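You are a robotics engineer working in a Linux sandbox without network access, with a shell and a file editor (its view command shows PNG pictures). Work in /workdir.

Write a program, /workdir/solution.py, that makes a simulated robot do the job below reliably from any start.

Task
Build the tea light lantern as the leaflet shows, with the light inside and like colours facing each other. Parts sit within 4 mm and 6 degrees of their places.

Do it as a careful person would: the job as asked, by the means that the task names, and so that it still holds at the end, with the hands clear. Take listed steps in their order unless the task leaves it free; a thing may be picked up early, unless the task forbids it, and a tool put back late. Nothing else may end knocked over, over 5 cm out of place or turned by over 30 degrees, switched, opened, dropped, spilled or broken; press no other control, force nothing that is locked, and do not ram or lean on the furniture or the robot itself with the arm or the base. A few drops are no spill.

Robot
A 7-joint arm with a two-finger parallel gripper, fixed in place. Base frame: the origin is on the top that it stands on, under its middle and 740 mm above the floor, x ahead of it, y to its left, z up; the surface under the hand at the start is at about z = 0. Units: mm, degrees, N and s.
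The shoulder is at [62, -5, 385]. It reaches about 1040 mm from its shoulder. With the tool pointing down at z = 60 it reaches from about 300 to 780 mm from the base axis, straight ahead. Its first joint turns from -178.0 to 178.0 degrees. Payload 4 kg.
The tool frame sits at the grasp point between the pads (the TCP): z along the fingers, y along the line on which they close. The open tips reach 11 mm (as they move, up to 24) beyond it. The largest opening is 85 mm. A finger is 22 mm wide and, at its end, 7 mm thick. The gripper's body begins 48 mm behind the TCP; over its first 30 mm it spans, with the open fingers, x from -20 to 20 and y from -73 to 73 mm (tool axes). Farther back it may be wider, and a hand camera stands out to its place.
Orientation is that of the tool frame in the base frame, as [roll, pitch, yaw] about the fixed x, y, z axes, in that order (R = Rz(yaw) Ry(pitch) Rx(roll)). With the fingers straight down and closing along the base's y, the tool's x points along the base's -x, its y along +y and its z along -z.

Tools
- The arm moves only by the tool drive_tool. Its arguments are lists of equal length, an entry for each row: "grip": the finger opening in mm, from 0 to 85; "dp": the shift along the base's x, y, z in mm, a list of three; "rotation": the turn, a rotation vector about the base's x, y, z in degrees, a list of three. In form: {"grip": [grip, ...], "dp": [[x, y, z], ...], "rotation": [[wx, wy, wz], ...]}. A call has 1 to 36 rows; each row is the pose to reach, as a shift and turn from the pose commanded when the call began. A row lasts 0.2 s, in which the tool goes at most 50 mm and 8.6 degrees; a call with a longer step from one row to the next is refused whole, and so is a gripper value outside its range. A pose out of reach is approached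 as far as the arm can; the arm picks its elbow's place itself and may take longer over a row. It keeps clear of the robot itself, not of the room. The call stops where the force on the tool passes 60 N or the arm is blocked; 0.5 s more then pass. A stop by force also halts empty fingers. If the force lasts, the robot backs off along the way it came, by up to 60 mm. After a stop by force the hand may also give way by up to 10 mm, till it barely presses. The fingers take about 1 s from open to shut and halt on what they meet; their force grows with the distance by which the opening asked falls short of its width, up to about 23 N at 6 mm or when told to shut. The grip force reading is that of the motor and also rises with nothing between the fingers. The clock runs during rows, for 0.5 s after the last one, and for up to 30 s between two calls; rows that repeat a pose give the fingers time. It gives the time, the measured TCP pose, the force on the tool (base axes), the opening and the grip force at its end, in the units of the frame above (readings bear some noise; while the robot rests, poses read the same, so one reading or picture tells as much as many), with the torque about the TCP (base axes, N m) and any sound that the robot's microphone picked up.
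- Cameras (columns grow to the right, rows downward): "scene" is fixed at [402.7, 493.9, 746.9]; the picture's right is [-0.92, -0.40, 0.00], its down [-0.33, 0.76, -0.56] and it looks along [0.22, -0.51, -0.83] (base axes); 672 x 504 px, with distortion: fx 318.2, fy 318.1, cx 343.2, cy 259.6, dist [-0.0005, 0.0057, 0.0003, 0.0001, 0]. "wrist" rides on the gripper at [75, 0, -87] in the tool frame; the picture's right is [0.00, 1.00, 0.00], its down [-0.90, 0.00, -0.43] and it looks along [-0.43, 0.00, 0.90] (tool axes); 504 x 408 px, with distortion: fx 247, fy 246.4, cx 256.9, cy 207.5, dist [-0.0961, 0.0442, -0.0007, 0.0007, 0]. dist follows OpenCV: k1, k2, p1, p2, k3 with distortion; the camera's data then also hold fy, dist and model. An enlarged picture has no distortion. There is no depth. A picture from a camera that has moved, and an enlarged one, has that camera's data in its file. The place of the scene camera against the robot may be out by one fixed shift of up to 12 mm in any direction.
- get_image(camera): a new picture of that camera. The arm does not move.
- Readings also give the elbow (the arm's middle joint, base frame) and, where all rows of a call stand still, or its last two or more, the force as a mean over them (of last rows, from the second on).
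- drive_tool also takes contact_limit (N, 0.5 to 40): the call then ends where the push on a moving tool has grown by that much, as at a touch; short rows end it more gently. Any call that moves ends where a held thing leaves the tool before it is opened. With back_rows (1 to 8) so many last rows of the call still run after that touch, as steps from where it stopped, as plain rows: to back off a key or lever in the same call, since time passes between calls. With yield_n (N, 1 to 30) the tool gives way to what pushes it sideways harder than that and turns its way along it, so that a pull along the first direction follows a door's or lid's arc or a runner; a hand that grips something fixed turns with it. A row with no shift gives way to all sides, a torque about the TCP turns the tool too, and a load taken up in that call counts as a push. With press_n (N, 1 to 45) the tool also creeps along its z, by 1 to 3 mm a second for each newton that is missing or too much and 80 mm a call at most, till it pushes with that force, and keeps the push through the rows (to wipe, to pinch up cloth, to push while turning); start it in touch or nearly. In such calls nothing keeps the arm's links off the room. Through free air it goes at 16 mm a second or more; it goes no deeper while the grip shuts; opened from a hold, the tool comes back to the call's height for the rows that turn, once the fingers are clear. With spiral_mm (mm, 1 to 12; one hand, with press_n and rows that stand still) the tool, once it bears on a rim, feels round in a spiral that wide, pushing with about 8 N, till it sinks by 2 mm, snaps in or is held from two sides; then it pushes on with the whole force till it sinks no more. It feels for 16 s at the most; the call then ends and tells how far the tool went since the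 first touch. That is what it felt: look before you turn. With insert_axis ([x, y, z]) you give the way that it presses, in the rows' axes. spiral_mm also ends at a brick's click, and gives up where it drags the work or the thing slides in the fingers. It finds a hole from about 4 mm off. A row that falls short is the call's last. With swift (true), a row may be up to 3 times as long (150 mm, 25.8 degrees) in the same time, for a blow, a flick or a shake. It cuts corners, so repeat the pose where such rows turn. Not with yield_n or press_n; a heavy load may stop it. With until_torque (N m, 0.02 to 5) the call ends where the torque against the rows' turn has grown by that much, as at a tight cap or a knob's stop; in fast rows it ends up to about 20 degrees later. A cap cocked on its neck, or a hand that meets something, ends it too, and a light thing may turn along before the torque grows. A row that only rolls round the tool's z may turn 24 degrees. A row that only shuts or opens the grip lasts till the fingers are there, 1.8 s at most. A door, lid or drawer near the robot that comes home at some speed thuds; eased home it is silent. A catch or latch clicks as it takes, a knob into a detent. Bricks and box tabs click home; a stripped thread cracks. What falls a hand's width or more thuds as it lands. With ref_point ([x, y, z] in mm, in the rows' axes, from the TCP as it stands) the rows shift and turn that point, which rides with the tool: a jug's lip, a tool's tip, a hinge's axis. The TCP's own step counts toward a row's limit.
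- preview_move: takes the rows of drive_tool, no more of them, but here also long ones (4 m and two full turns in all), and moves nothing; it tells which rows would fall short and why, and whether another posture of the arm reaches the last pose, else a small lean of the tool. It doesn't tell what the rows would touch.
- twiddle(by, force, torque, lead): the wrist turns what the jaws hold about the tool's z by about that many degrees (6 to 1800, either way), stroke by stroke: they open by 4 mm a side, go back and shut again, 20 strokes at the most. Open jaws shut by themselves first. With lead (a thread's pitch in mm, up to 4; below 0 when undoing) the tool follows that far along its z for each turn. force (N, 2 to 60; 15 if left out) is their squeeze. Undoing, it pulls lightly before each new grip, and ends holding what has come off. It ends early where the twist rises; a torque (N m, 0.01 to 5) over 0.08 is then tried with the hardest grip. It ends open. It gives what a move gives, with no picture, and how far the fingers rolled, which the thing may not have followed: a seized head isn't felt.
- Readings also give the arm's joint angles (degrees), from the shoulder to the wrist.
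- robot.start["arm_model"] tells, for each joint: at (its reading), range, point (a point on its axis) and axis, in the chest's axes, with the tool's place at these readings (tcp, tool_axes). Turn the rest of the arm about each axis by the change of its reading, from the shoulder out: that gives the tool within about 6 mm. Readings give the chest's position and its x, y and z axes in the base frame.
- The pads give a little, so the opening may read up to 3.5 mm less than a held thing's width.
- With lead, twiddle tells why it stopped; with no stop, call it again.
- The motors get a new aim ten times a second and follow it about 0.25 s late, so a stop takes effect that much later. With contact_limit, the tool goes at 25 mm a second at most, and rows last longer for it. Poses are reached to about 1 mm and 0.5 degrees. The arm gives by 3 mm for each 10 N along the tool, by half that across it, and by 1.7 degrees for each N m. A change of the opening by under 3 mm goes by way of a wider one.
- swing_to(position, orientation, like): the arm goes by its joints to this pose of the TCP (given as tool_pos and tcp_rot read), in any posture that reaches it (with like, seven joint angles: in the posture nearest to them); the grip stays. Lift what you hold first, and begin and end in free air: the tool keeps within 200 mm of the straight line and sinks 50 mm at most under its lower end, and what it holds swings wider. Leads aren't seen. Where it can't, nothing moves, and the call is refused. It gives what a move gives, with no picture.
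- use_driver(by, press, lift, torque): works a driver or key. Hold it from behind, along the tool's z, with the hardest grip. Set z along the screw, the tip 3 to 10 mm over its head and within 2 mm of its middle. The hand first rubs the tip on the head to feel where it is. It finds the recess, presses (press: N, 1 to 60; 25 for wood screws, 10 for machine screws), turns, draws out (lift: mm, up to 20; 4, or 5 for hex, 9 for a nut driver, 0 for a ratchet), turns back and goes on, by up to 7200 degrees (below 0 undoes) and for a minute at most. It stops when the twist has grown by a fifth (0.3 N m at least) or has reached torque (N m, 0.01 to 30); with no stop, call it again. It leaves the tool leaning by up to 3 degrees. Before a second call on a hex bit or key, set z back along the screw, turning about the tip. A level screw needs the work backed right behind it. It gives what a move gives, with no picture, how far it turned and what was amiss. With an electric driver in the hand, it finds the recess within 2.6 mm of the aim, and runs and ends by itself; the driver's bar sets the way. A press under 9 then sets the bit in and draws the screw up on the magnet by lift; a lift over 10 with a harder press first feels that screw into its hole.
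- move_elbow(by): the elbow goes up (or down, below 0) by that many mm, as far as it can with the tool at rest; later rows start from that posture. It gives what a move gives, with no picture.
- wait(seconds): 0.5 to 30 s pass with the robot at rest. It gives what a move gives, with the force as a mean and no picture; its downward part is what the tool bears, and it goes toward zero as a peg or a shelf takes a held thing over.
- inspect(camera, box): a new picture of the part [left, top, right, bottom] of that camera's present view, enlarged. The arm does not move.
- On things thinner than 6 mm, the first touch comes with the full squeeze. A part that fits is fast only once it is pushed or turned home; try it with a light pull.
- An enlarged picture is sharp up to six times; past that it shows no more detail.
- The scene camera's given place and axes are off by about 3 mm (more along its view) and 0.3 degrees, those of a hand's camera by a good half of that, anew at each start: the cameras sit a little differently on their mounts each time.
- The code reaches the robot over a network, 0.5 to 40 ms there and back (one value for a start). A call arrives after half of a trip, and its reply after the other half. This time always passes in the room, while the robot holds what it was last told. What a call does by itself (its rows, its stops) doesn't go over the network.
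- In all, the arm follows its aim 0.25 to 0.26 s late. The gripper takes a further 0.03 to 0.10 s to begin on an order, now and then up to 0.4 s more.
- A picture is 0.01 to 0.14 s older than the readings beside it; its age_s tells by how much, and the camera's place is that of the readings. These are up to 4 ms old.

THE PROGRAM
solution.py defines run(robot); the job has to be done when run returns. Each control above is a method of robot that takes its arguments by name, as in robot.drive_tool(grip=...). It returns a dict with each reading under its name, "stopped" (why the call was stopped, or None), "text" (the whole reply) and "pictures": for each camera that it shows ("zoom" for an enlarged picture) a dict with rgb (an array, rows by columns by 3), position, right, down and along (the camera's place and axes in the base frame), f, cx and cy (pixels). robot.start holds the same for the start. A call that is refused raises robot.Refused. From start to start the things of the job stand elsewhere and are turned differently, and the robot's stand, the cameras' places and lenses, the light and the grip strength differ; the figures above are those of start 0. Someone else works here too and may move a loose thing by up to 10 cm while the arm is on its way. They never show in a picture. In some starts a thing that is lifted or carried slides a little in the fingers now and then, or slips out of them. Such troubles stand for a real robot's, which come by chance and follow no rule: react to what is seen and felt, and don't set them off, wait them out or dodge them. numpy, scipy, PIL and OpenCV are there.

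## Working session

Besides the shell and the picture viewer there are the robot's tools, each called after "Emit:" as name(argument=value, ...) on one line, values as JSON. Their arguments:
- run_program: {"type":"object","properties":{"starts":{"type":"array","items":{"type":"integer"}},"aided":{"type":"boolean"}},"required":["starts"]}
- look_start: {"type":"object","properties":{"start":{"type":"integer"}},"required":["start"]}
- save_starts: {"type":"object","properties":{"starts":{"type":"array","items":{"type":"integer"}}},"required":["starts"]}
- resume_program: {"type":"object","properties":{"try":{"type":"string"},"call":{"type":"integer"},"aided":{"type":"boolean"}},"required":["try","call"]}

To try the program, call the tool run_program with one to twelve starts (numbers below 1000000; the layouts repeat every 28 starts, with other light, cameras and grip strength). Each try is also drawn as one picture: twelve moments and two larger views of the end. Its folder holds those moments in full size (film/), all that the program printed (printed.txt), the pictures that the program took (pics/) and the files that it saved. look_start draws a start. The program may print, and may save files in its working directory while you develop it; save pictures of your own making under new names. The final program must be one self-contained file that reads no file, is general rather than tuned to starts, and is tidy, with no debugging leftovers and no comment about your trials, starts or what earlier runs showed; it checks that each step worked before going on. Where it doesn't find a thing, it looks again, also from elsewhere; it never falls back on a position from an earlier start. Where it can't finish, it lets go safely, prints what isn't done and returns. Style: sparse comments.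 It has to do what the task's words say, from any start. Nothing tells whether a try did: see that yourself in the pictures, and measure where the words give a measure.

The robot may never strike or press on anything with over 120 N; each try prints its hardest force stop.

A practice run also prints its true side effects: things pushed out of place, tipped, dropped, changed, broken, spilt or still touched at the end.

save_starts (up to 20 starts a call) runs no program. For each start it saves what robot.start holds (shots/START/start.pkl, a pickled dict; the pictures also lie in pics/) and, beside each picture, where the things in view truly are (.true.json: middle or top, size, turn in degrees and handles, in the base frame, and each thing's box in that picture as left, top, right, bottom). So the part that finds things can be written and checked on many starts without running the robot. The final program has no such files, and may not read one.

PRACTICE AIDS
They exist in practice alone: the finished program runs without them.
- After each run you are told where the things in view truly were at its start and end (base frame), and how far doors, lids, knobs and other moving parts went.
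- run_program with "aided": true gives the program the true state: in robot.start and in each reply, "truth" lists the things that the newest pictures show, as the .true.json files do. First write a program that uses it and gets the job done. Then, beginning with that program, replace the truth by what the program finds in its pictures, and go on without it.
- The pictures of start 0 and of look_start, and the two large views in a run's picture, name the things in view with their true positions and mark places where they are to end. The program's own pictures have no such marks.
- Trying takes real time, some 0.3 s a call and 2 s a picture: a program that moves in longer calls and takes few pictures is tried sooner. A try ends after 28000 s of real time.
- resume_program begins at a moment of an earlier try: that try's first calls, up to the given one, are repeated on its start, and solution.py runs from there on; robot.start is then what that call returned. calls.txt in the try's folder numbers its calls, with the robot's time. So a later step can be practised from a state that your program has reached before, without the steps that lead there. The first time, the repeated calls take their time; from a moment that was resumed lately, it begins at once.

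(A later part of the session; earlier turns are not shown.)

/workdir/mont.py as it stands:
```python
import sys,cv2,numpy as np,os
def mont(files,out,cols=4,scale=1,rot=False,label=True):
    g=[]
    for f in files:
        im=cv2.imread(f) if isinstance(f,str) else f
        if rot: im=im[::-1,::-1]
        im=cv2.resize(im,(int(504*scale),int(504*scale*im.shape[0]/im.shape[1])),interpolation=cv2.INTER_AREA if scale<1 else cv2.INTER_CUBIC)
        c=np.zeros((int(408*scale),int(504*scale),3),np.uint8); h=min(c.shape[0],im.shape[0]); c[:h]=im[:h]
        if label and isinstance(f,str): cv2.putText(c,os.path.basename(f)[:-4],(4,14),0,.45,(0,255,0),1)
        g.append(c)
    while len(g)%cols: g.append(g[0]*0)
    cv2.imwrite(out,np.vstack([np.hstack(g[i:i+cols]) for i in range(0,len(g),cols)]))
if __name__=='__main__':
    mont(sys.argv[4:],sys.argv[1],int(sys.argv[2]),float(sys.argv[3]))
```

Emit:
run_program(starts=[100,101,102,103,104,105,106,107,108,109,110,111], aided=true)

```text
start 100: the program ran to its end; ended at 506 s after 357 calls; force stops 0; side effects: none; picture: runs/026_start100/film.png
truly, at the start (base frame, mm): battery tea light middle [734.0, 106.0, 27.0], turned -14.0 degrees; grooved lantern post middle [675.0, 165.0, 70.0], turned 0.0 degrees; grooved lantern post middle [728.0, 165.0, 70.0], turned 0.0 degrees; grooved lantern post middle [781.0, 165.0, 70.0], turned 0.0 degrees; grooved lantern post middle [834.0, 165.0, 70.0], turned 0.0 degrees; red window panel middle [425.0, 170.0, 58.0], turned -90.0 degrees; blue window panel middle [375.0, 170.0, 58.0], turned -90.0 degrees; red window panel middle [325.0, 170.0, 58.0], turned -90.0 degrees; blue window panel middle [275.0, 170.0, 58.0], turned -90.0 degrees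; stepped lantern roof middle [334.0, 35.0, 33.0], turned 128.0 degrees; marble lantern plinth middle [550.0, 135.0, 23.0], turned -180.0 degrees; black project board middle [550.0, 110.0, 15.0], turned -180.0 degrees
truly, at the end (base frame, mm): grooved lantern post middle [509.0, 177.0, 74.0], turned -89.0 degrees; grooved lantern post middle [592.0, 178.0, 74.0], turned -180.0 degrees; grooved lantern post middle [509.0, 93.0, 74.0], turned 0.0 degrees; red window panel middle [551.0, 177.0, 82.0], turned -180.0 degrees; stepped lantern roof middle [550.0, 136.0, 149.0], turned 180.0 degrees; marble lantern plinth middle [551.0, 135.0, 23.0], turned -180.0 degrees; black project board middle [550.0, 110.0, 15.0], turned -180.0 degrees; lantern leaflet middle [553.0, -163.0, 133.0], turned -179.0 degrees
The lantern is built. FALSE: go carry/tea light put_back/ take/red panel take/red panel

start 101: the program ran to its end; ended at 410 s after 308 calls; force stops 0; side effects: none; picture: runs/026_start101/film.png
truly, at the start (base frame, mm): battery tea light middle [567.0, -10.0, 27.0], turned 3.0 degrees; grooved lantern post middle [725.0, 115.0, 70.0], turned 0.0 degrees; grooved lantern post middle [778.0, 115.0, 70.0], turned 0.0 degrees; grooved lantern post middle [831.0, 115.0, 70.0], turned 0.0 degrees; grooved lantern post middle [884.0, 115.0, 70.0], turned 0.0 degrees; red window panel middle [475.0, 120.0, 58.0], turned -90.0 degrees; blue window panel middle [425.0, 120.0, 58.0], turned -90.0 degrees; red window panel middle [375.0, 120.0, 58.0], turned -90.0 degrees; blue window panel middle [325.0, 120.0, 58.0], turned -90.0 degrees; stepped lantern roof middle [340.0, -23.0, 33.0], turned 99.0 degrees; marble lantern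 plinth middle [600.0, 85.0, 23.0], turned -180.0 degrees; black project board middle [600.0, 60.0, 15.0], turned -180.0 degrees
truly, at the end (base frame, mm): grooved lantern post middle [642.0, 127.0, 74.0], turned 179.0 degrees; grooved lantern post middle [558.0, 127.0, 74.0], turned -90.0 degrees; grooved lantern post middle [558.0, 43.0, 74.0], turned 0.0 degrees; grooved lantern post middle [643.0, 43.0, 74.0], turned 91.0 degrees; red window panel middle [600.0, 127.0, 82.0], turned -180.0 degrees; blue window panel middle [559.0, 84.0, 82.0], turned -90.0 degrees; stepped lantern roof middle [601.0, 86.0, 149.0], turned 90.0 degrees; marble lantern plinth middle [600.0, 85.0, 23.0], turned -180.0 degrees; black project board middle [600.0, 60.0, 15.0], turned -180.0 degrees; lantern leaflet middle [600.0, -210.0, 133.0], turned 180.0 degrees
The lantern is built. FALSE:

start 102: the program ran to its end; ended at 509 s after 371 calls; force stops 0; side effects: none; picture: runs/026_start102/film.png
truly, at the start (base frame, mm): battery tea light middle [658.0, 366.0, 23.0], turned -34.0 degrees; grooved lantern post middle [675.0, 265.0, 70.0], turned 0.0 degrees; grooved lantern post middle [728.0, 265.0, 70.0], turned 0.0 degrees; grooved lantern post middle [781.0, 265.0, 70.0], turned 0.0 degrees; grooved lantern post middle [834.0, 265.0, 70.0], turned 0.0 degrees; red window panel middle [425.0, 270.0, 58.0], turned -90.0 degrees; blue window panel middle [375.0, 270.0, 58.0], turned -90.0 degrees; red window panel middle [325.0, 270.0, 58.0], turned -90.0 degrees; blue window panel middle [275.0, 270.0, 58.0], turned -90.0 degrees; stepped lantern roof middle [365.0, 135.0, 33.0], turned -180.0 degrees; lantern leaflet middle [587.0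, -63.0, 133.0], turned 180.0 degrees; marble lantern plinth middle [550.0, 235.0, 23.0], turned -180.0 degrees; black project board middle [550.0, 210.0, 15.0], turned -180.0 degrees
truly, at the end (base frame, mm): grooved lantern post middle [508.0, 277.0, 74.0], turned -89.0 degrees; grooved lantern post middle [592.0, 277.0, 74.0], turned -180.0 degrees; grooved lantern post middle [509.0, 193.0, 74.0], turned 0.0 degrees; red window panel middle [549.0, 277.0, 82.0], turned 180.0 degrees; blue window panel middle [509.0, 235.0, 82.0], turned -89.0 degrees; stepped lantern roof middle [551.0, 237.0, 149.0], turned -180.0 degrees; marble lantern plinth middle [550.0, 235.0, 23.0], turned -180.0 degrees; black project board middle [550.0, 210.0, 15.0], turned 180.0 degrees; lantern leaflet middle [587.0, -63.0, 133.0], turned 180.0 degrees
The lantern is built. FALSE: take/roof put_back/ seated/

start 103: the program ran to its end; ended at 498 s after 370 calls; force stops 0; side effects: none; picture: runs/026_start103/film.png
truly, at the start (base frame, mm): battery tea light middle [641.0, 236.0, 27.0], turned -177.0 degrees; grooved lantern post middle [675.0, 165.0, 70.0], turned 0.0 degrees; grooved lantern post middle [728.0, 165.0, 70.0], turned 0.0 degrees; grooved lantern post middle [781.0, 165.0, 70.0], turned 0.0 degrees; grooved lantern post middle [834.0, 165.0, 70.0], turned 0.0 degrees; red window panel middle [425.0, 170.0, 58.0], turned -90.0 degrees; blue window panel middle [375.0, 170.0, 58.0], turned -90.0 degrees; red window panel middle [325.0, 170.0, 58.0], turned -90.0 degrees; blue window panel middle [275.0, 170.0, 58.0], turned -90.0 degrees; stepped lantern roof middle [325.0, 38.0, 33.0], turned 102.0 degrees; marble lantern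 plinth middle [550.0, 135.0, 23.0], turned -180.0 degrees; black project board middle [550.0, 110.0, 15.0], turned -180.0 degrees
truly, at the end (base frame, mm): grooved lantern post middle [508.0, 177.0, 74.0], turned -89.0 degrees; grooved lantern post middle [592.0, 178.0, 74.0], turned -180.0 degrees; grooved lantern post middle [508.0, 93.0, 74.0], turned 1.0 degrees; grooved lantern post middle [593.0, 94.0, 74.0], turned 90.0 degrees; red window panel middle [550.0, 178.0, 82.0], turned -180.0 degrees; blue window panel middle [508.0, 136.0, 82.0], turned -90.0 degrees; stepped lantern roof middle [551.0, 136.0, 149.0], turned 90.0 degrees; marble lantern plinth middle [550.0, 135.0, 23.0], turned -180.0 degrees; black project board middle [550.0, 110.0, 15.0], turned -180.0 degrees; lantern leaflet middle [571.0, -151.0, 133.0], turned -179.0 degrees
The lantern is built. FALSE: go carry/post put_back/ seated/ descend/

start 104: the program ran to its end; ended at 471 s after 350 calls; force stops 0; side effects: none; picture: runs/026_start104/film.png
truly, at the start (base frame, mm): battery tea light middle [630.0, 6.0, 27.0], turned 161.0 degrees; grooved lantern post middle [625.0, 165.0, 70.0], turned 0.0 degrees; grooved lantern post middle [678.0, 165.0, 70.0], turned 0.0 degrees; grooved lantern post middle [731.0, 165.0, 70.0], turned 0.0 degrees; grooved lantern post middle [784.0, 165.0, 70.0], turned 0.0 degrees; red window panel middle [375.0, 170.0, 58.0], turned -90.0 degrees; blue window panel middle [325.0, 170.0, 58.0], turned -90.0 degrees; red window panel middle [275.0, 170.0, 58.0], turned -90.0 degrees; blue window panel middle [225.0, 170.0, 58.0], turned -90.0 degrees; stepped lantern roof middle [254.0, 45.0, 33.0], turned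 173.0 degrees
truly, at the end (base frame, mm): grooved lantern post middle [459.0, 177.0, 74.0], turned -90.0 degrees; grooved lantern post middle [458.0, 92.0, 74.0], turned 0.0 degrees; grooved lantern post middle [543.0, 177.0, 74.0], turned -180.0 degrees; grooved lantern post middle [543.0, 93.0, 74.0], turned 90.0 degrees; blue window panel middle [543.0, 134.0, 82.0], turned -90.0 degrees; red window panel middle [501.0, 177.0, 82.0], turned 180.0 degrees; blue window panel middle [458.0, 134.0, 82.0], turned -90.0 degrees; stepped lantern roof middle [499.0, 135.0, 149.0], turned -180.0 degrees; marble lantern plinth middle [501.0, 135.0, 23.0], turned -180.0 degrees; black project board middle [500.0, 110.0, 15.0], turned -180.0 degrees; lantern leaflet middle [497.0, -154.0, 133.0], turned -179.0 degrees
The lantern is built. FALSE: go carry/post put_back/ seated/

start 105: the program ran to its end; ended at 404 s after 309 calls; force stops 0; side effects: none; picture: runs/026_start105/film.png
truly, at the start (base frame, mm): battery tea light middle [417.0, 82.0, 27.0], turned -92.0 degrees; grooved lantern post middle [625.0, 215.0, 70.0], turned 0.0 degrees; grooved lantern post middle [678.0, 215.0, 70.0], turned 0.0 degrees; grooved lantern post middle [731.0, 215.0, 70.0], turned 0.0 degrees; grooved lantern post middle [784.0, 215.0, 70.0], turned 0.0 degrees; red window panel middle [375.0, 220.0, 58.0], turned -90.0 degrees; blue window panel middle [325.0, 220.0, 58.0], turned -90.0 degrees; red window panel middle [275.0, 220.0, 58.0], turned -90.0 degrees; blue window panel middle [225.0, 220.0, 58.0], turned -90.0 degrees; stepped lantern roof middle [268.0, 77.0, 33.0], turned -170.0 degrees; lantern leaflet middle [572.0, -104.0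, 133.0], turned -177.0 degrees; marble lantern plinth middle [500.0, 185.0, 23.0], turned -180.0 degrees; black project board middle [500.0, 160.0, 15.0], turned -180.0 degrees
truly, at the end (base frame, mm): grooved lantern post middle [458.0, 227.0, 74.0], turned -90.0 degrees; grooved lantern post middle [542.0, 227.0, 74.0], turned 179.0 degrees; grooved lantern post middle [542.0, 143.0, 74.0], turned 90.0 degrees; blue window panel middle [542.0, 184.0, 82.0], turned -90.0 degrees; red window panel middle [500.0, 227.0, 82.0], turned 180.0 degrees; stepped lantern roof middle [499.0, 184.0, 149.0], turned 180.0 degrees; marble lantern plinth middle [500.0, 185.0, 23.0], turned 180.0 degrees; black project board middle [500.0, 160.0, 15.0], turned -180.0 degrees; lantern leaflet middle [572.0, -104.0, 133.0], turned -177.0 degrees
The lantern is built. FALSE:

start 106: the program ran to its end; ended at 448 s after 334 calls; force stops 0; side effects: none; picture: runs/026_start106/film.png
truly, at the start (base frame, mm): battery tea light middle [657.0, 318.0, 23.0], turned -25.0 degrees; grooved lantern post middle [625.0, 215.0, 70.0], turned 0.0 degrees; grooved lantern post middle [678.0, 215.0, 70.0], turned 0.0 degrees; grooved lantern post middle [731.0, 215.0, 70.0], turned 0.0 degrees; grooved lantern post middle [784.0, 215.0, 70.0], turned 0.0 degrees; red window panel middle [375.0, 220.0, 58.0], turned -90.0 degrees; blue window panel middle [325.0, 220.0, 58.0], turned -90.0 degrees; red window panel middle [275.0, 220.0, 58.0], turned -90.0 degrees; blue window panel middle [225.0, 220.0, 58.0], turned -90.0 degrees; stepped lantern roof middle [234.0, 85.0, 33.0], turned -57.0 degrees; lantern leaflet middle [500.0, -110.0, 133.0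], turned 180.0 degrees; marble lantern plinth middle [500.0, 185.0, 23.0], turned -180.0 degrees; black project board middle [500.0, 160.0, 15.0], turned -180.0 degrees
truly, at the end (base frame, mm): grooved lantern post middle [458.0, 228.0, 74.0], turned -90.0 degrees; grooved lantern post middle [542.0, 227.0, 74.0], turned 180.0 degrees; grooved lantern post middle [458.0, 144.0, 74.0], turned 0.0 degrees; grooved lantern post middle [542.0, 143.0, 74.0], turned 89.0 degrees; blue window panel middle [543.0, 185.0, 82.0], turned -90.0 degrees; red window panel middle [500.0, 228.0, 82.0], turned 179.0 degrees; blue window panel middle [458.0, 186.0, 82.0], turned -90.0 degrees; stepped lantern roof middle [498.0, 186.0, 149.0], turned -90.0 degrees; marble lantern plinth middle [500.0, 186.0, 23.0], turned 180.0 degrees; black project board middle [500.0, 160.0, 15.0], turned 180.0 degrees; lantern leaflet middle [500.0, -110.0, 133.0], turned 180.0 degrees
The lantern is built. FALSE:

start 107: the program ran to its end; ended at 427 s after 312 calls; force stops 0; side effects: none; picture: runs/026_start107/film.png
truly, at the start (base frame, mm): battery tea light middle [345.0, 339.0, 27.0], turned 90.0 degrees; grooved lantern post middle [375.0, 235.0, 70.0], turned 180.0 degrees; grooved lantern post middle [322.0, 235.0, 70.0], turned 180.0 degrees; grooved lantern post middle [269.0, 235.0, 70.0], turned 180.0 degrees; grooved lantern post middle [216.0, 235.0, 70.0], turned 180.0 degrees; red window panel middle [625.0, 230.0, 58.0], turned 90.0 degrees; blue window panel middle [675.0, 230.0, 58.0], turned 90.0 degrees; red window panel middle [725.0, 230.0, 58.0], turned 90.0 degrees; blue window panel middle [775.0, 230.0, 58.0], turned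 90.0 degrees; stepped lantern roof middle [736.0, 344.0, 33.0], turned -180.0 degrees; marble lantern plinth middle [500.0, 265.0, 23.0], turned 0.0 degrees; black project board middle [500.0, 290.0, 15.0], turned 0.0 degrees
truly, at the end (base frame, mm): grooved lantern post middle [543.0, 307.0, 74.0], turned 180.0 degrees; grooved lantern post middle [459.0, 307.0, 74.0], turned -89.0 degrees; grooved lantern post middle [459.0, 222.0, 74.0], turned 0.0 degrees; red window panel middle [501.0, 307.0, 82.0], turned 0.0 degrees; blue window panel middle [459.0, 264.0, 82.0], turned -90.0 degrees; stepped lantern roof middle [501.0, 264.0, 149.0], turned 180.0 degrees; marble lantern plinth middle [501.0, 264.0, 23.0], turned 0.0 degrees; black project board middle [500.0, 290.0, 15.0], turned 0.0 degrees; lantern leaflet middle [505.0, 555.0, 133.0], turned 1.0 degrees
The lantern is built. FALSE:

start 108: the program ran to its end; ended at 494 s after 360 calls; force stops 0; side effects: none; picture: runs/026_start108/film.png
truly, at the start (base frame, mm): battery tea light middle [164.0, 286.0, 23.0], turned 5.0 degrees; grooved lantern post middle [375.0, 235.0, 70.0], turned 180.0 degrees; grooved lantern post middle [322.0, 235.0, 70.0], turned 180.0 degrees; grooved lantern post middle [269.0, 235.0, 70.0], turned 180.0 degrees; grooved lantern post middle [216.0, 235.0, 70.0], turned 180.0 degrees; red window panel middle [625.0, 230.0, 58.0], turned 90.0 degrees; blue window panel middle [675.0, 230.0, 58.0], turned 90.0 degrees; red window panel middle [725.0, 230.0, 58.0], turned 90.0 degrees; blue window panel middle [775.0, 230.0, 58.0], turned 90.0 degrees; stepped lantern roof middle [693.0, 346.0, 33.0], turned -92.0 degrees; marble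 lantern plinth middle [500.0, 265.0, 23.0], turned 0.0 degrees; black project board middle [500.0, 290.0, 15.0], turned 0.0 degrees; lantern leaflet middle [487.0, 556.0, 133.0], turned 1.0 degrees
truly, at the end (base frame, mm): grooved lantern post middle [542.0, 307.0, 74.0], turned -180.0 degrees; grooved lantern post middle [458.0, 307.0, 74.0], turned -90.0 degrees; red window panel middle [499.0, 307.0, 82.0], turned 0.0 degrees; stepped lantern roof middle [499.0, 266.0, 149.0], turned -90.0 degrees; marble lantern plinth middle [500.0, 265.0, 23.0], turned 0.0 degrees; black project board middle [500.0, 290.0, 15.0], turned 0.0 degrees; lantern leaflet middle [487.0, 556.0, 133.0], turned 1.0 degrees
The lantern is built. FALSE:

start 109: the program ran to its end; ended at 487 s after 342 calls; force stops 0; side effects: none; picture: runs/026_start109/film.png
truly, at the start (base frame, mm): battery tea light middle [787.0, 102.0, 27.0], turned -111.0 degrees; grooved lantern post middle [675.0, 215.0, 70.0], turned 0.0 degrees; grooved lantern post middle [728.0, 215.0, 70.0], turned 0.0 degrees; grooved lantern post middle [781.0, 215.0, 70.0], turned 0.0 degrees; grooved lantern post middle [834.0, 215.0, 70.0], turned 0.0 degrees; red window panel middle [425.0, 220.0, 58.0], turned -90.0 degrees; blue window panel middle [375.0, 220.0, 58.0], turned -90.0 degrees; red window panel middle [325.0, 220.0, 58.0], turned -90.0 degrees; blue window panel middle [275.0, 220.0, 58.0], turned -90.0 degrees; stepped lantern roof middle [389.0, 87.0, 33.0], turned 121.0 degrees; marble lantern plinth middle [550.0, 185.0, 23.0], turned -180.0 degrees; black project board middle [550.0, 160.0, 15.0], turned -180.0 degrees
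truly, at the end (base frame, mm): grooved lantern post middle [508.0, 227.0, 74.0], turned -90.0 degrees; grooved lantern post middle [593.0, 228.0, 74.0], turned -180.0 degrees; grooved lantern post middle [508.0, 143.0, 74.0], turned 0.0 degrees; red window panel middle [550.0, 228.0, 82.0], turned -180.0 degrees; blue window panel middle [508.0, 184.0, 82.0], turned -90.0 degrees; stepped lantern roof middle [552.0, 185.0, 149.0], turned 90.0 degrees; marble lantern plinth middle [551.0, 185.0, 23.0], turned -180.0 degrees; black project board middle [550.0, 160.0, 15.0], turned 180.0 degrees; lantern leaflet middle [552.0, -112.0, 133.0], turned -179.0 degrees
The lantern is built. FALSE: go carry/post put_back/ seated/ take/post put_back/ seated/

start 110: the program ran to its end; ended at 75 s after 30 calls; force stops 0; side effects: none; picture: runs/026_start110/film.png
truly, at the start (base frame, mm): battery tea light middle [394.0, 166.0, 27.0], turned 74.0 degrees; grooved lantern post middle [375.0, 235.0, 70.0], turned 180.0 degrees; grooved lantern post middle [322.0, 235.0, 70.0], turned 180.0 degrees; grooved lantern post middle [269.0, 235.0, 70.0], turned 180.0 degrees; grooved lantern post middle [216.0, 235.0, 70.0], turned -180.0 degrees; red window panel middle [625.0, 230.0, 58.0], turned 90.0 degrees; blue window panel middle [675.0, 230.0, 58.0], turned 90.0 degrees; red window panel middle [725.0, 230.0, 58.0], turned 90.0 degrees; blue window panel middle [775.0, 230.0, 58.0], turned 90.0 degrees; stepped lantern roof middle [699.0, 340.0, 33.0], turned -90.0 degrees; lantern leaflet middle [504.0, 556.0, 133.0], turned 0.0 degrees; marble lantern plinth middle [500.0, 265.0, 23.0], turned 0.0 degrees; black project board middle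 [500.0, 290.0, 15.0], turned 0.0 degrees
truly, at the end (base frame, mm): battery tea light middle [394.0, 166.0, 27.0], turned 74.0 degrees; grooved lantern post middle [375.0, 235.0, 70.0], turned 180.0 degrees; grooved lantern post middle [322.0, 235.0, 70.0], turned 180.0 degrees; grooved lantern post middle [269.0, 235.0, 70.0], turned 180.0 degrees; grooved lantern post middle [216.0, 235.0, 70.0], turned -180.0 degrees; red window panel middle [625.0, 230.0, 58.0], turned 90.0 degrees; blue window panel middle [675.0, 230.0, 58.0], turned 90.0 degrees; red window panel middle [725.0, 230.0, 58.0], turned 90.0 degrees; blue window panel middle [775.0, 230.0, 58.0], turned 90.0 degrees; stepped lantern roof middle [699.0, 340.0, 33.0], turned -90.0 degrees
Stopped: the plinth was not found. Not in place: all parts. FALSE: confirm_kit/ confirm_kit/ go confirm_kit/ confirm_kit/ go go confirm_kit/ confirm_kit/ go go

start 111: the program ran to its end; ended at 379 s after 276 calls; force stops 0; side effects: none; picture: runs/026_start111/film.png
truly, at the start (base frame, mm): battery tea light middle [762.0, 147.0, 27.0], turned -24.0 degrees; grooved lantern post middle [675.0, 215.0, 70.0], turned 0.0 degrees; grooved lantern post middle [728.0, 215.0, 70.0], turned 0.0 degrees; grooved lantern post middle [781.0, 215.0, 70.0], turned 0.0 degrees; grooved lantern post middle [834.0, 215.0, 70.0], turned 0.0 degrees; red window panel middle [425.0, 220.0, 58.0], turned -90.0 degrees; blue window panel middle [375.0, 220.0, 58.0], turned -90.0 degrees; red window panel middle [325.0, 220.0, 58.0], turned -90.0 degrees; blue window panel middle [275.0, 220.0, 58.0], turned -90.0 degrees; stepped lantern roof middle [365.0, 85.0, 33.0], turned -180.0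 degrees; lantern leaflet middle [565.0, -103.0, 133.0], turned -179.0 degrees; marble lantern plinth middle [550.0, 185.0, 23.0], turned -180.0 degrees; black project board middle [550.0, 160.0, 15.0], turned -180.0 degrees
truly, at the end (base frame, mm): grooved lantern post middle [508.0, 227.0, 74.0], turned -90.0 degrees; grooved lantern post middle [592.0, 227.0, 74.0], turned 179.0 degrees; grooved lantern post middle [508.0, 143.0, 74.0], turned 0.0 degrees; grooved lantern post middle [592.0, 143.0, 74.0], turned 90.0 degrees; red window panel middle [550.0, 228.0, 82.0], turned 180.0 degrees; stepped lantern roof middle [550.0, 185.0, 149.0], turned 180.0 degrees; marble lantern plinth middle [550.0, 185.0, 23.0], turned 180.0 degrees; black project board middle [550.0, 160.0, 15.0], turned -180.0 degrees; lantern leaflet middle [565.0, -103.0, 133.0], turned -179.0 degrees
The lantern is built. FALSE:
```

```bash
cd /workdir; cat runs/026_start110/log.txt | cut -c1-220; ls runs/026_start110 runs/026_start110/pics; cat lg.sh rv.py
```

```text
# find_kit None call None
    1.7 travel [252.2 346.  380. ] err [0.  0.4 0.2] F [0.3, 0.0, -0.7] g 85.5  [59 14 -3 96  1 71 99] el [118  84 795]  
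    9.6 travel [ -3.56 303.67 338.07] err [-0.24  0.03 -0.57] F [-0.3, -0.2, 0.5] g 85.5  [  80   19  -28  102    7   77 -106] el [ 89 127 785]  
# confirm_kit 9.6 call 3
  @0 9.6 plinth confirm_kit<g q 0.06 [ 22.54 169.95  22.87] K [46.  4. 23.] yaw -74.0 tilt 0.0 moved [ 1.54 -0.05 -0.13]
# FALSE confirm_kit/
    11.6 travel [-16.98 356.05 303.11] err [-0.42 -0.65  0.69] F [0.3, -0.2, -0.3] g 85.5  [  87   38  -25   83   10   92 -109] el [ 77 256 717]  
# confirm_kit 11.6 call 6
  @1 11.6 plinth confirm_kit<g q 0.06 [ 29.29 141.88  22.47] K [44.  5. 22.] yaw -81.3 tilt 0.0 moved [ 3.29  1.88 -0.53]
# FALSE confirm_kit/
# FALSE go
    27.5 travel [252.2 346.  380. ] err [ 0.  -0.2  0. ] F [0.1, 0.2, 0.4] g 85.5  [ 39  16 -28  95   8  71  34] el [151  67 791]  
    32.0 travel [ -3.56 303.67 338.07] err [-0.54  0.03  0.33] F [-0.7, 0.5, 0.3] g 85.5  [  79   19  -30  102    8   77 -107] el [ 91 128 783]  
# confirm_kit 32.0 call 13
  @2 32.0 plinth confirm_kit<g q 0.09 [ 22.85 170.59  23.03] K [45.  4. 23.] yaw -74.4 tilt 0.0 moved [-1.15  0.59  0.03]
# FALSE confirm_kit/
    34.0 travel [-16.98 356.05 303.11] err [0.98 0.45 0.49] F [-0.3, 0.0, 0.4] g 85.5  [  86   39  -27   83   11   92 -110] el [ 83 261 716]  
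# confirm_kit 34.0 call 16
  @3 34.0 plinth confirm_kit<g q 0.07 [ 28.93 141.67  22.51] K [44.  5. 23.] yaw -81.1 tilt 0.0 moved [ 2.93  1.67 -0.49]
# FALSE confirm_kit/
# FALSE go
# FALSE go
    54.5 travel [252.2 346.  380. ] err [0.5 0.4 0.6] F [-1.0, 0.2, -0.7] g 85.5  [ 49  15 -15  95   4  71 -63] el [133  74 793]  
    57.6 travel [ -3.56 303.67 338.07] err [-0.24 -0.17  0.43] F [0.2, 0.0, 0.2] g 85.5  [  79   19  -30  102    8   77 -107] el [ 90 128 786]  
# confirm_kit 57.6 call 23
  @4 57.6 plinth confirm_kit<g q 0.08 [ 22.79 170.43  23.  ] K [45.  4. 23.] yaw -74.4 tilt 0.0 moved [-1.21  0.43  0.  ]
# FALSE confirm_kit/
    59.6 travel [-16.98 356.05 303.11] err [0.18 0.55 0.19] F [0.7, -0.4, -0.2] g 85.5  [  86   39  -27   83   11   92 -110] el [ 82 261 717]  
# confirm_kit 59.6 call 26
  @5 59.6 plinth confirm_kit<g q 0.06 [ 24.03 141.82  22.6 ] K [43.  0. 23.] yaw -81.1 tilt 0.0 moved [ 1.03  1.82 -0.4 ]
# FALSE confirm_kit/
# FALSE go
# FALSE go
Stopped: the plinth was not found. Not in place: all parts.
# leave 59.6 call 29
    74.6 follow [-16.98 356.05 303.11] err [0.38 0.35 0.39] F [0.17, 0.06, 0.06] g 85.5  [  86   39  -27   83   11   92 -110] el [ 81 260 714]  
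runs/026_start110:
calls.txt
film
film.png
log.txt
pics
printed.txt
rec.pkl
solution.py

runs/026_start110/pics:
000_scene.json
000_scene.png
000_wrist.json
000_wrist.png
002_scene.json
002_scene.png
005_wrist.json
005_wrist.png
006_zoom.json
006_zoom.png
008_wrist.json
008_wrist.png
009_zoom.json
009_zoom.png
010_wrist.json
010_wrist.png
015_scene.json
015_scene.png
017_wrist.json
017_wrist.png
018_zoom.json
018_zoom.png
021_wrist.json
021_wrist.png
022_zoom.json
022_zoom.png
023_wrist.json
023_wrist.png
027_scene.json
027_scene.png
029_wrist.json
029_wrist.png
030_zoom.json
030_zoom.png
033_wrist.json
033_wrist.png
034_zoom.json
034_zoom.png
035_wrist.json
035_wrist.png
# lg.sh run from to : log without the drive lines, between robot times
awk -v a=$2 -v b=$3 -v all=$4 '{ if ($0 ~ /^    [0-9]/) {t=$1+0; if (t>=a && t<=b && (all || $0 ~ /STOP|SHORT|heard/)) print substr($0,1,260)} else if (t>=a && t<=b) print substr($0,1,230) }' runs/$1/log.txt
# rv.py run k k k ... : overlays of recorded fits
from dev import *
SH={'plinth':PLINTH,'tea light':LIGHT,'post':POST,'roof':ROOF,'red':PANELS[RED],'blue':PANELS[BLUE]}
def rviews(r): return [View(dict(p,rgb=cv2.imdecode(p['rgb'],1)),r['mount'],s) for p,s in zip(r['pics'],r['screens'])]
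if __name__=='__main__':
    R=recs(sys.argv[1]); ims=[]
    for k in map(int,sys.argv[2:]):
        r=R[k]
        for v in rviews(r): ims.append(overlay(v,SH[r['name']],r['T'],1,r.get('others',()),'%d %s %.2f'%(k,r['tag'],r['q'])))
    mont(ims,'v/a.png',3,1 if len(ims)<7 else .8)
```

View /workdir/runs/026_start110/film.png

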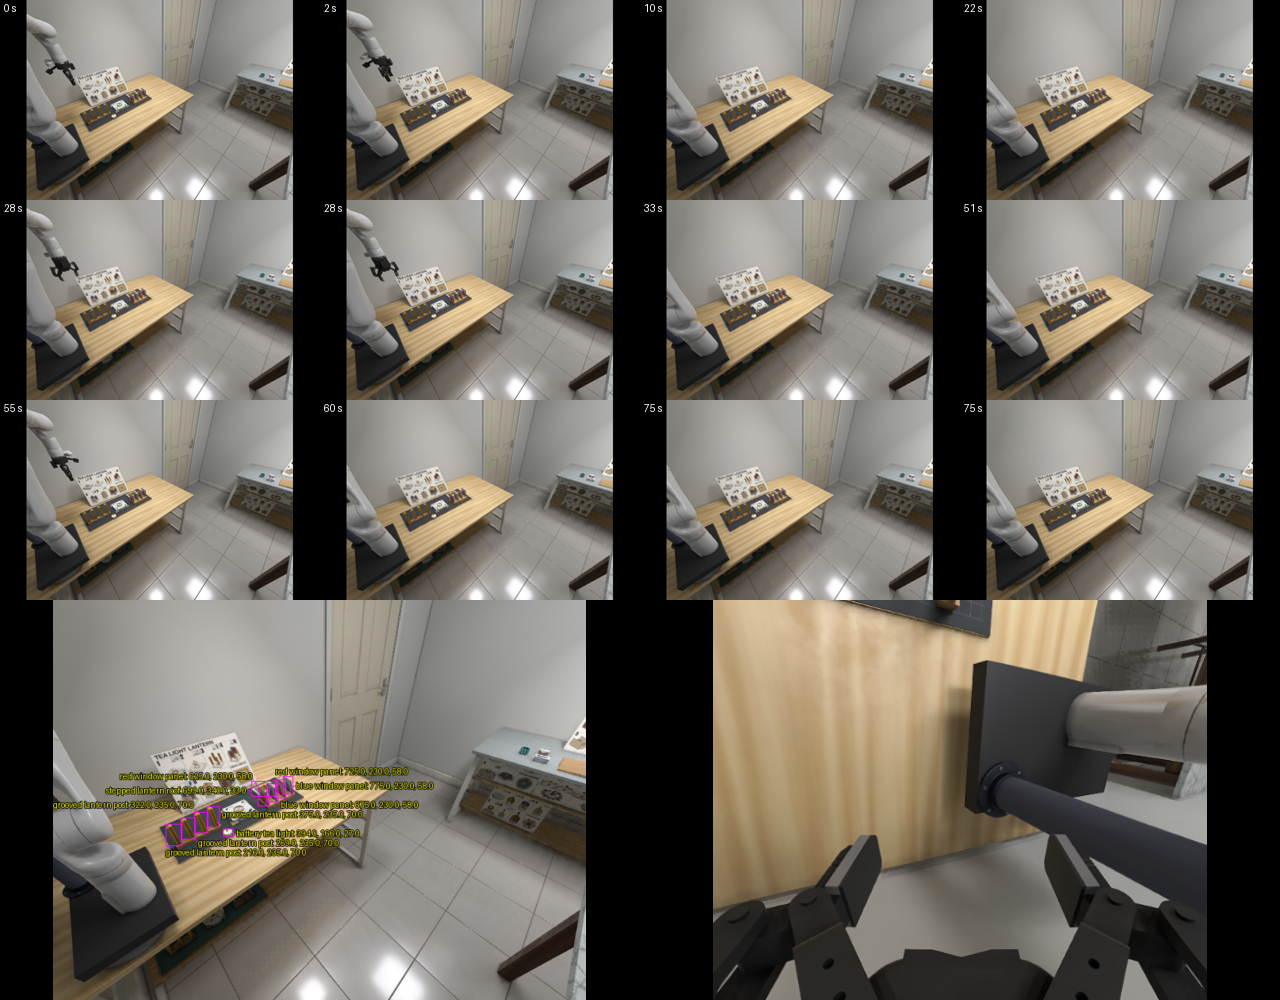

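```bash
cd /workdir; cat dev.py | head -60; ls shots | wc -l; ls shots | tr '\n' ' '; python - <<'E'
import cv2,numpy as np
a=[cv2.imread(f'runs/026_start110/pics/{n}.png') for n in ('002_scene','015_scene')]
b=[cv2.resize(cv2.imread(f'runs/026_start110/pics/{n}.png'),(448,363)) for n in ('010_wrist','023_wrist','035_wrist')]
cv2.imwrite('v/a.png',np.vstack([np.hstack(a),np.hstack(b)]))
E
```

```text
import pickle,sys,time,os,glob
for f in ('a_base','b_arm','b_shapes','c_vision','d_find'):
    if os.path.exists(f'/workdir/src/{f}.py'): exec(compile(open(f'/workdir/src/{f}.py').read(),f'src/{f}.py','exec'))
from mont import mont
np.set_printoptions(precision=2,suppress=True,linewidth=220)
def recs(run): return pickle.load(open(f'/workdir/runs/{run}/rec.pkl','rb'))
def hand(r): return [(r['T'],b) for b in finger_boxes(r['gap'])+[(-20,10,-45,45,-90,-52)]]
def overlay(view,shape,T,k=2,others=(),text='',crop=False):
    im=cv2.resize(view.lens['rgb'][:,:,::-1],None,fx=k,fy=k,interpolation=cv2.INTER_CUBIC)
    im=(255*(im/255.)**.7).astype(np.uint8)
    rows,out,ol=view.edges(shape,T,others)
    uv=(view.project(apply(T,rows[:,:3]))+.5)*k-.5
    for p,o in zip(uv,ol): cv2.circle(im,tuple((p*16).astype(int)),20,(0,255,0) if o else (255,255,0),-1,cv2.LINE_AA,4)
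    cv2.putText(im,text,(4,24),0,.7,(255,255,255),2)
    return im
def d6(A,B):
    D=inv(A)@B; return np.r_[D[:3,3],rotvec(D)]
def calib(R):
    V=[View(r['pic'],screens=hand(r)) for r in R if r['tag']=='plinth']; K=R[0]['K']
    sig=np.array([5,5,1.5,.15,.15,2, 2,2,2,.3,.3,.3])
    d,e,f=refine(V,PLINTH,K,K,sig,np.zeros(12),reaches=(4,3,2,1,.5,.3,.3))
    return V,K@nudge(d[:6]),d[6:],e,f
27
0 1 10 11 12 13 14 15 16 17 18 19 2 20 21 22 23 24 25 26 27 3 4 5 6 8 9 
```

View /workdir/v/a.png

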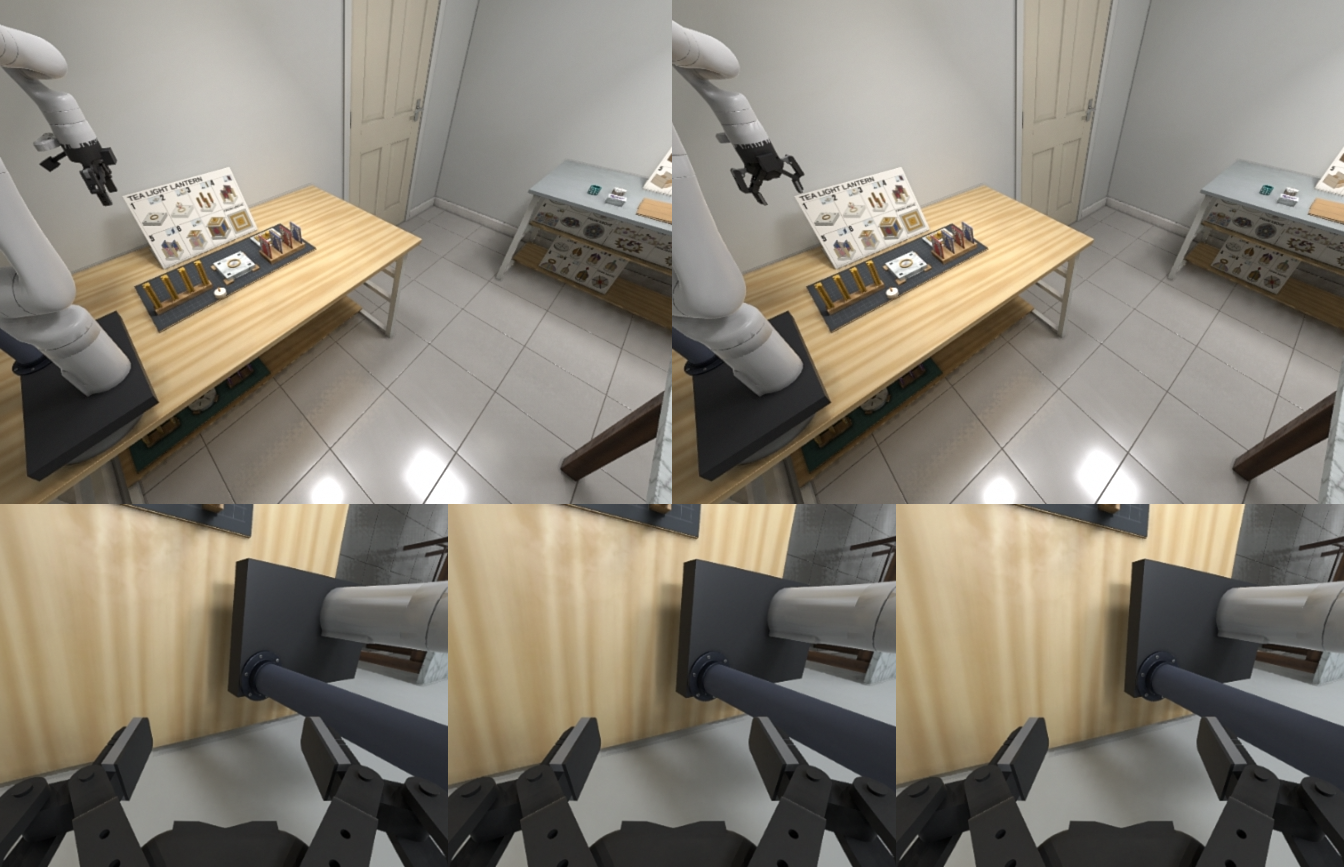

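Emit:
save_starts(starts=[110,200,201,202,204,205,206,207,208,209,210,211,212,213,214,215,216,217,218,219])

```text
shots/110: start.pkl, pics/000_scene.true.json, pics/000_wrist.true.json
shots/200: start.pkl, pics/000_scene.true.json, pics/000_wrist.true.json
shots/201: start.pkl, pics/000_scene.true.json, pics/000_wrist.true.json
shots/202: start.pkl, pics/000_scene.true.json, pics/000_wrist.true.json
shots/204: start.pkl, pics/000_scene.true.json, pics/000_wrist.true.json
shots/205: start.pkl, pics/000_scene.true.json, pics/000_wrist.true.json
shots/206: start.pkl, pics/000_scene.true.json, pics/000_wrist.true.json
shots/207: start.pkl, pics/000_scene.true.json, pics/000_wrist.true.json
shots/208: start.pkl, pics/000_scene.true.json, pics/000_wrist.true.json
shots/209: start.pkl, pics/000_scene.true.json, pics/000_wrist.true.json
shots/210: start.pkl, pics/000_scene.true.json, pics/000_wrist.true.json
shots/211: start.pkl, pics/000_scene.true.json, pics/000_wrist.true.json
shots/212: start.pkl, pics/000_scene.true.json, pics/000_wrist.true.json
shots/213: start.pkl, pics/000_scene.true.json, pics/000_wrist.true.json
shots/214: start.pkl, pics/000_scene.true.json, pics/000_wrist.true.json
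shots/215: start.pkl, pics/000_scene.true.json, pics/000_wrist.true.json
shots/216: start.pkl, pics/000_scene.true.json, pics/000_wrist.true.json
shots/217: start.pkl, pics/000_scene.true.json, pics/000_wrist.true.json
shots/218: start.pkl, pics/000_scene.true.json, pics/000_wrist.true.json
shots/219: start.pkl, pics/000_scene.true.json, pics/000_wrist.true.json
```

Emit:
save_starts(starts=[220,221,222,223,224,225,226,227,228,229,230,232,233,234,235,236,237,238,239,240])

```text
shots/220: start.pkl, pics/000_scene.true.json, pics/000_wrist.true.json
shots/221: start.pkl, pics/000_scene.true.json, pics/000_wrist.true.json
shots/222: start.pkl, pics/000_scene.true.json, pics/000_wrist.true.json
shots/223: start.pkl, pics/000_scene.true.json, pics/000_wrist.true.json
shots/224: start.pkl, pics/000_scene.true.json, pics/000_wrist.true.json
shots/225: start.pkl, pics/000_scene.true.json, pics/000_wrist.true.json
shots/226: start.pkl, pics/000_scene.true.json, pics/000_wrist.true.json
shots/227: start.pkl, pics/000_scene.true.json, pics/000_wrist.true.json
shots/228: start.pkl, pics/000_scene.true.json, pics/000_wrist.true.json
shots/229: start.pkl, pics/000_scene.true.json, pics/000_wrist.true.json
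shots/230: start.pkl, pics/000_scene.true.json, pics/000_wrist.true.json
shots/232: start.pkl, pics/000_scene.true.json, pics/000_wrist.true.json
shots/233: start.pkl, pics/000_scene.true.json, pics/000_wrist.true.json
shots/234: start.pkl, pics/000_scene.true.json, pics/000_wrist.true.json
shots/235: start.pkl, pics/000_scene.true.json, pics/000_wrist.true.json
shots/236: start.pkl, pics/000_scene.true.json, pics/000_wrist.true.json
shots/237: start.pkl, pics/000_scene.true.json, pics/000_wrist.true.json
shots/238: start.pkl, pics/000_scene.true.json, pics/000_wrist.true.json
shots/239: start.pkl, pics/000_scene.true.json, pics/000_wrist.true.json
shots/240: start.pkl, pics/000_scene.true.json, pics/000_wrist.true.json
```

Emit:
save_starts(starts=[241,242,243,244,245,246,247,248,249,250,251,252,253,254,255,256,257,258,260,261])

```text
shots/241: start.pkl, pics/000_scene.true.json, pics/000_wrist.true.json
shots/242: start.pkl, pics/000_scene.true.json, pics/000_wrist.true.json
shots/243: start.pkl, pics/000_scene.true.json, pics/000_wrist.true.json
shots/244: start.pkl, pics/000_scene.true.json, pics/000_wrist.true.json
shots/245: start.pkl, pics/000_scene.true.json, pics/000_wrist.true.json
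shots/246: start.pkl, pics/000_scene.true.json, pics/000_wrist.true.json
shots/247: start.pkl, pics/000_scene.true.json, pics/000_wrist.true.json
shots/248: start.pkl, pics/000_scene.true.json, pics/000_wrist.true.json
shots/249: start.pkl, pics/000_scene.true.json, pics/000_wrist.true.json
shots/250: start.pkl, pics/000_scene.true.json, pics/000_wrist.true.json
shots/251: start.pkl, pics/000_scene.true.json, pics/000_wrist.true.json
shots/252: start.pkl, pics/000_scene.true.json, pics/000_wrist.true.json
shots/253: start.pkl, pics/000_scene.true.json, pics/000_wrist.true.json
shots/254: start.pkl, pics/000_scene.true.json, pics/000_wrist.true.json
shots/255: start.pkl, pics/000_scene.true.json, pics/000_wrist.true.json
shots/256: start.pkl, pics/000_scene.true.json, pics/000_wrist.true.json
shots/257: start.pkl, pics/000_scene.true.json, pics/000_wrist.true.json
shots/258: start.pkl, pics/000_scene.true.json, pics/000_wrist.true.json
shots/260: start.pkl, pics/000_scene.true.json, pics/000_wrist.true.json
shots/261: start.pkl, pics/000_scene.true.json, pics/000_wrist.true.json
```

Emit:
save_starts(starts=[262,263,264,265,266,267,268,269,270,271,272,273,274,275,276,277,278,279,280,281])

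```text
shots/262: start.pkl, pics/000_scene.true.json, pics/000_wrist.true.json
shots/263: start.pkl, pics/000_scene.true.json, pics/000_wrist.true.json
shots/264: start.pkl, pics/000_scene.true.json, pics/000_wrist.true.json
shots/265: start.pkl, pics/000_scene.true.json, pics/000_wrist.true.json
shots/266: start.pkl, pics/000_scene.true.json, pics/000_wrist.true.json
shots/267: start.pkl, pics/000_scene.true.json, pics/000_wrist.true.json
shots/268: start.pkl, pics/000_scene.true.json, pics/000_wrist.true.json
shots/269: start.pkl, pics/000_scene.true.json, pics/000_wrist.true.json
shots/270: start.pkl, pics/000_scene.true.json, pics/000_wrist.true.json
shots/271: start.pkl, pics/000_scene.true.json, pics/000_wrist.true.json
shots/272: start.pkl, pics/000_scene.true.json, pics/000_wrist.true.json
start 273: the simulator could not run this start; take another
shots/274: start.pkl, pics/000_scene.true.json, pics/000_wrist.true.json
shots/275: start.pkl, pics/000_scene.true.json, pics/000_wrist.true.json
shots/276: start.pkl, pics/000_scene.true.json, pics/000_wrist.true.json
shots/277: start.pkl, pics/000_scene.true.json, pics/000_wrist.true.json
shots/278: start.pkl, pics/000_scene.true.json, pics/000_wrist.true.json
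shots/279: start.pkl, pics/000_scene.true.json, pics/000_wrist.true.json
shots/280: start.pkl, pics/000_scene.true.json, pics/000_wrist.true.json
shots/281: start.pkl, pics/000_scene.true.json, pics/000_wrist.true.json
```

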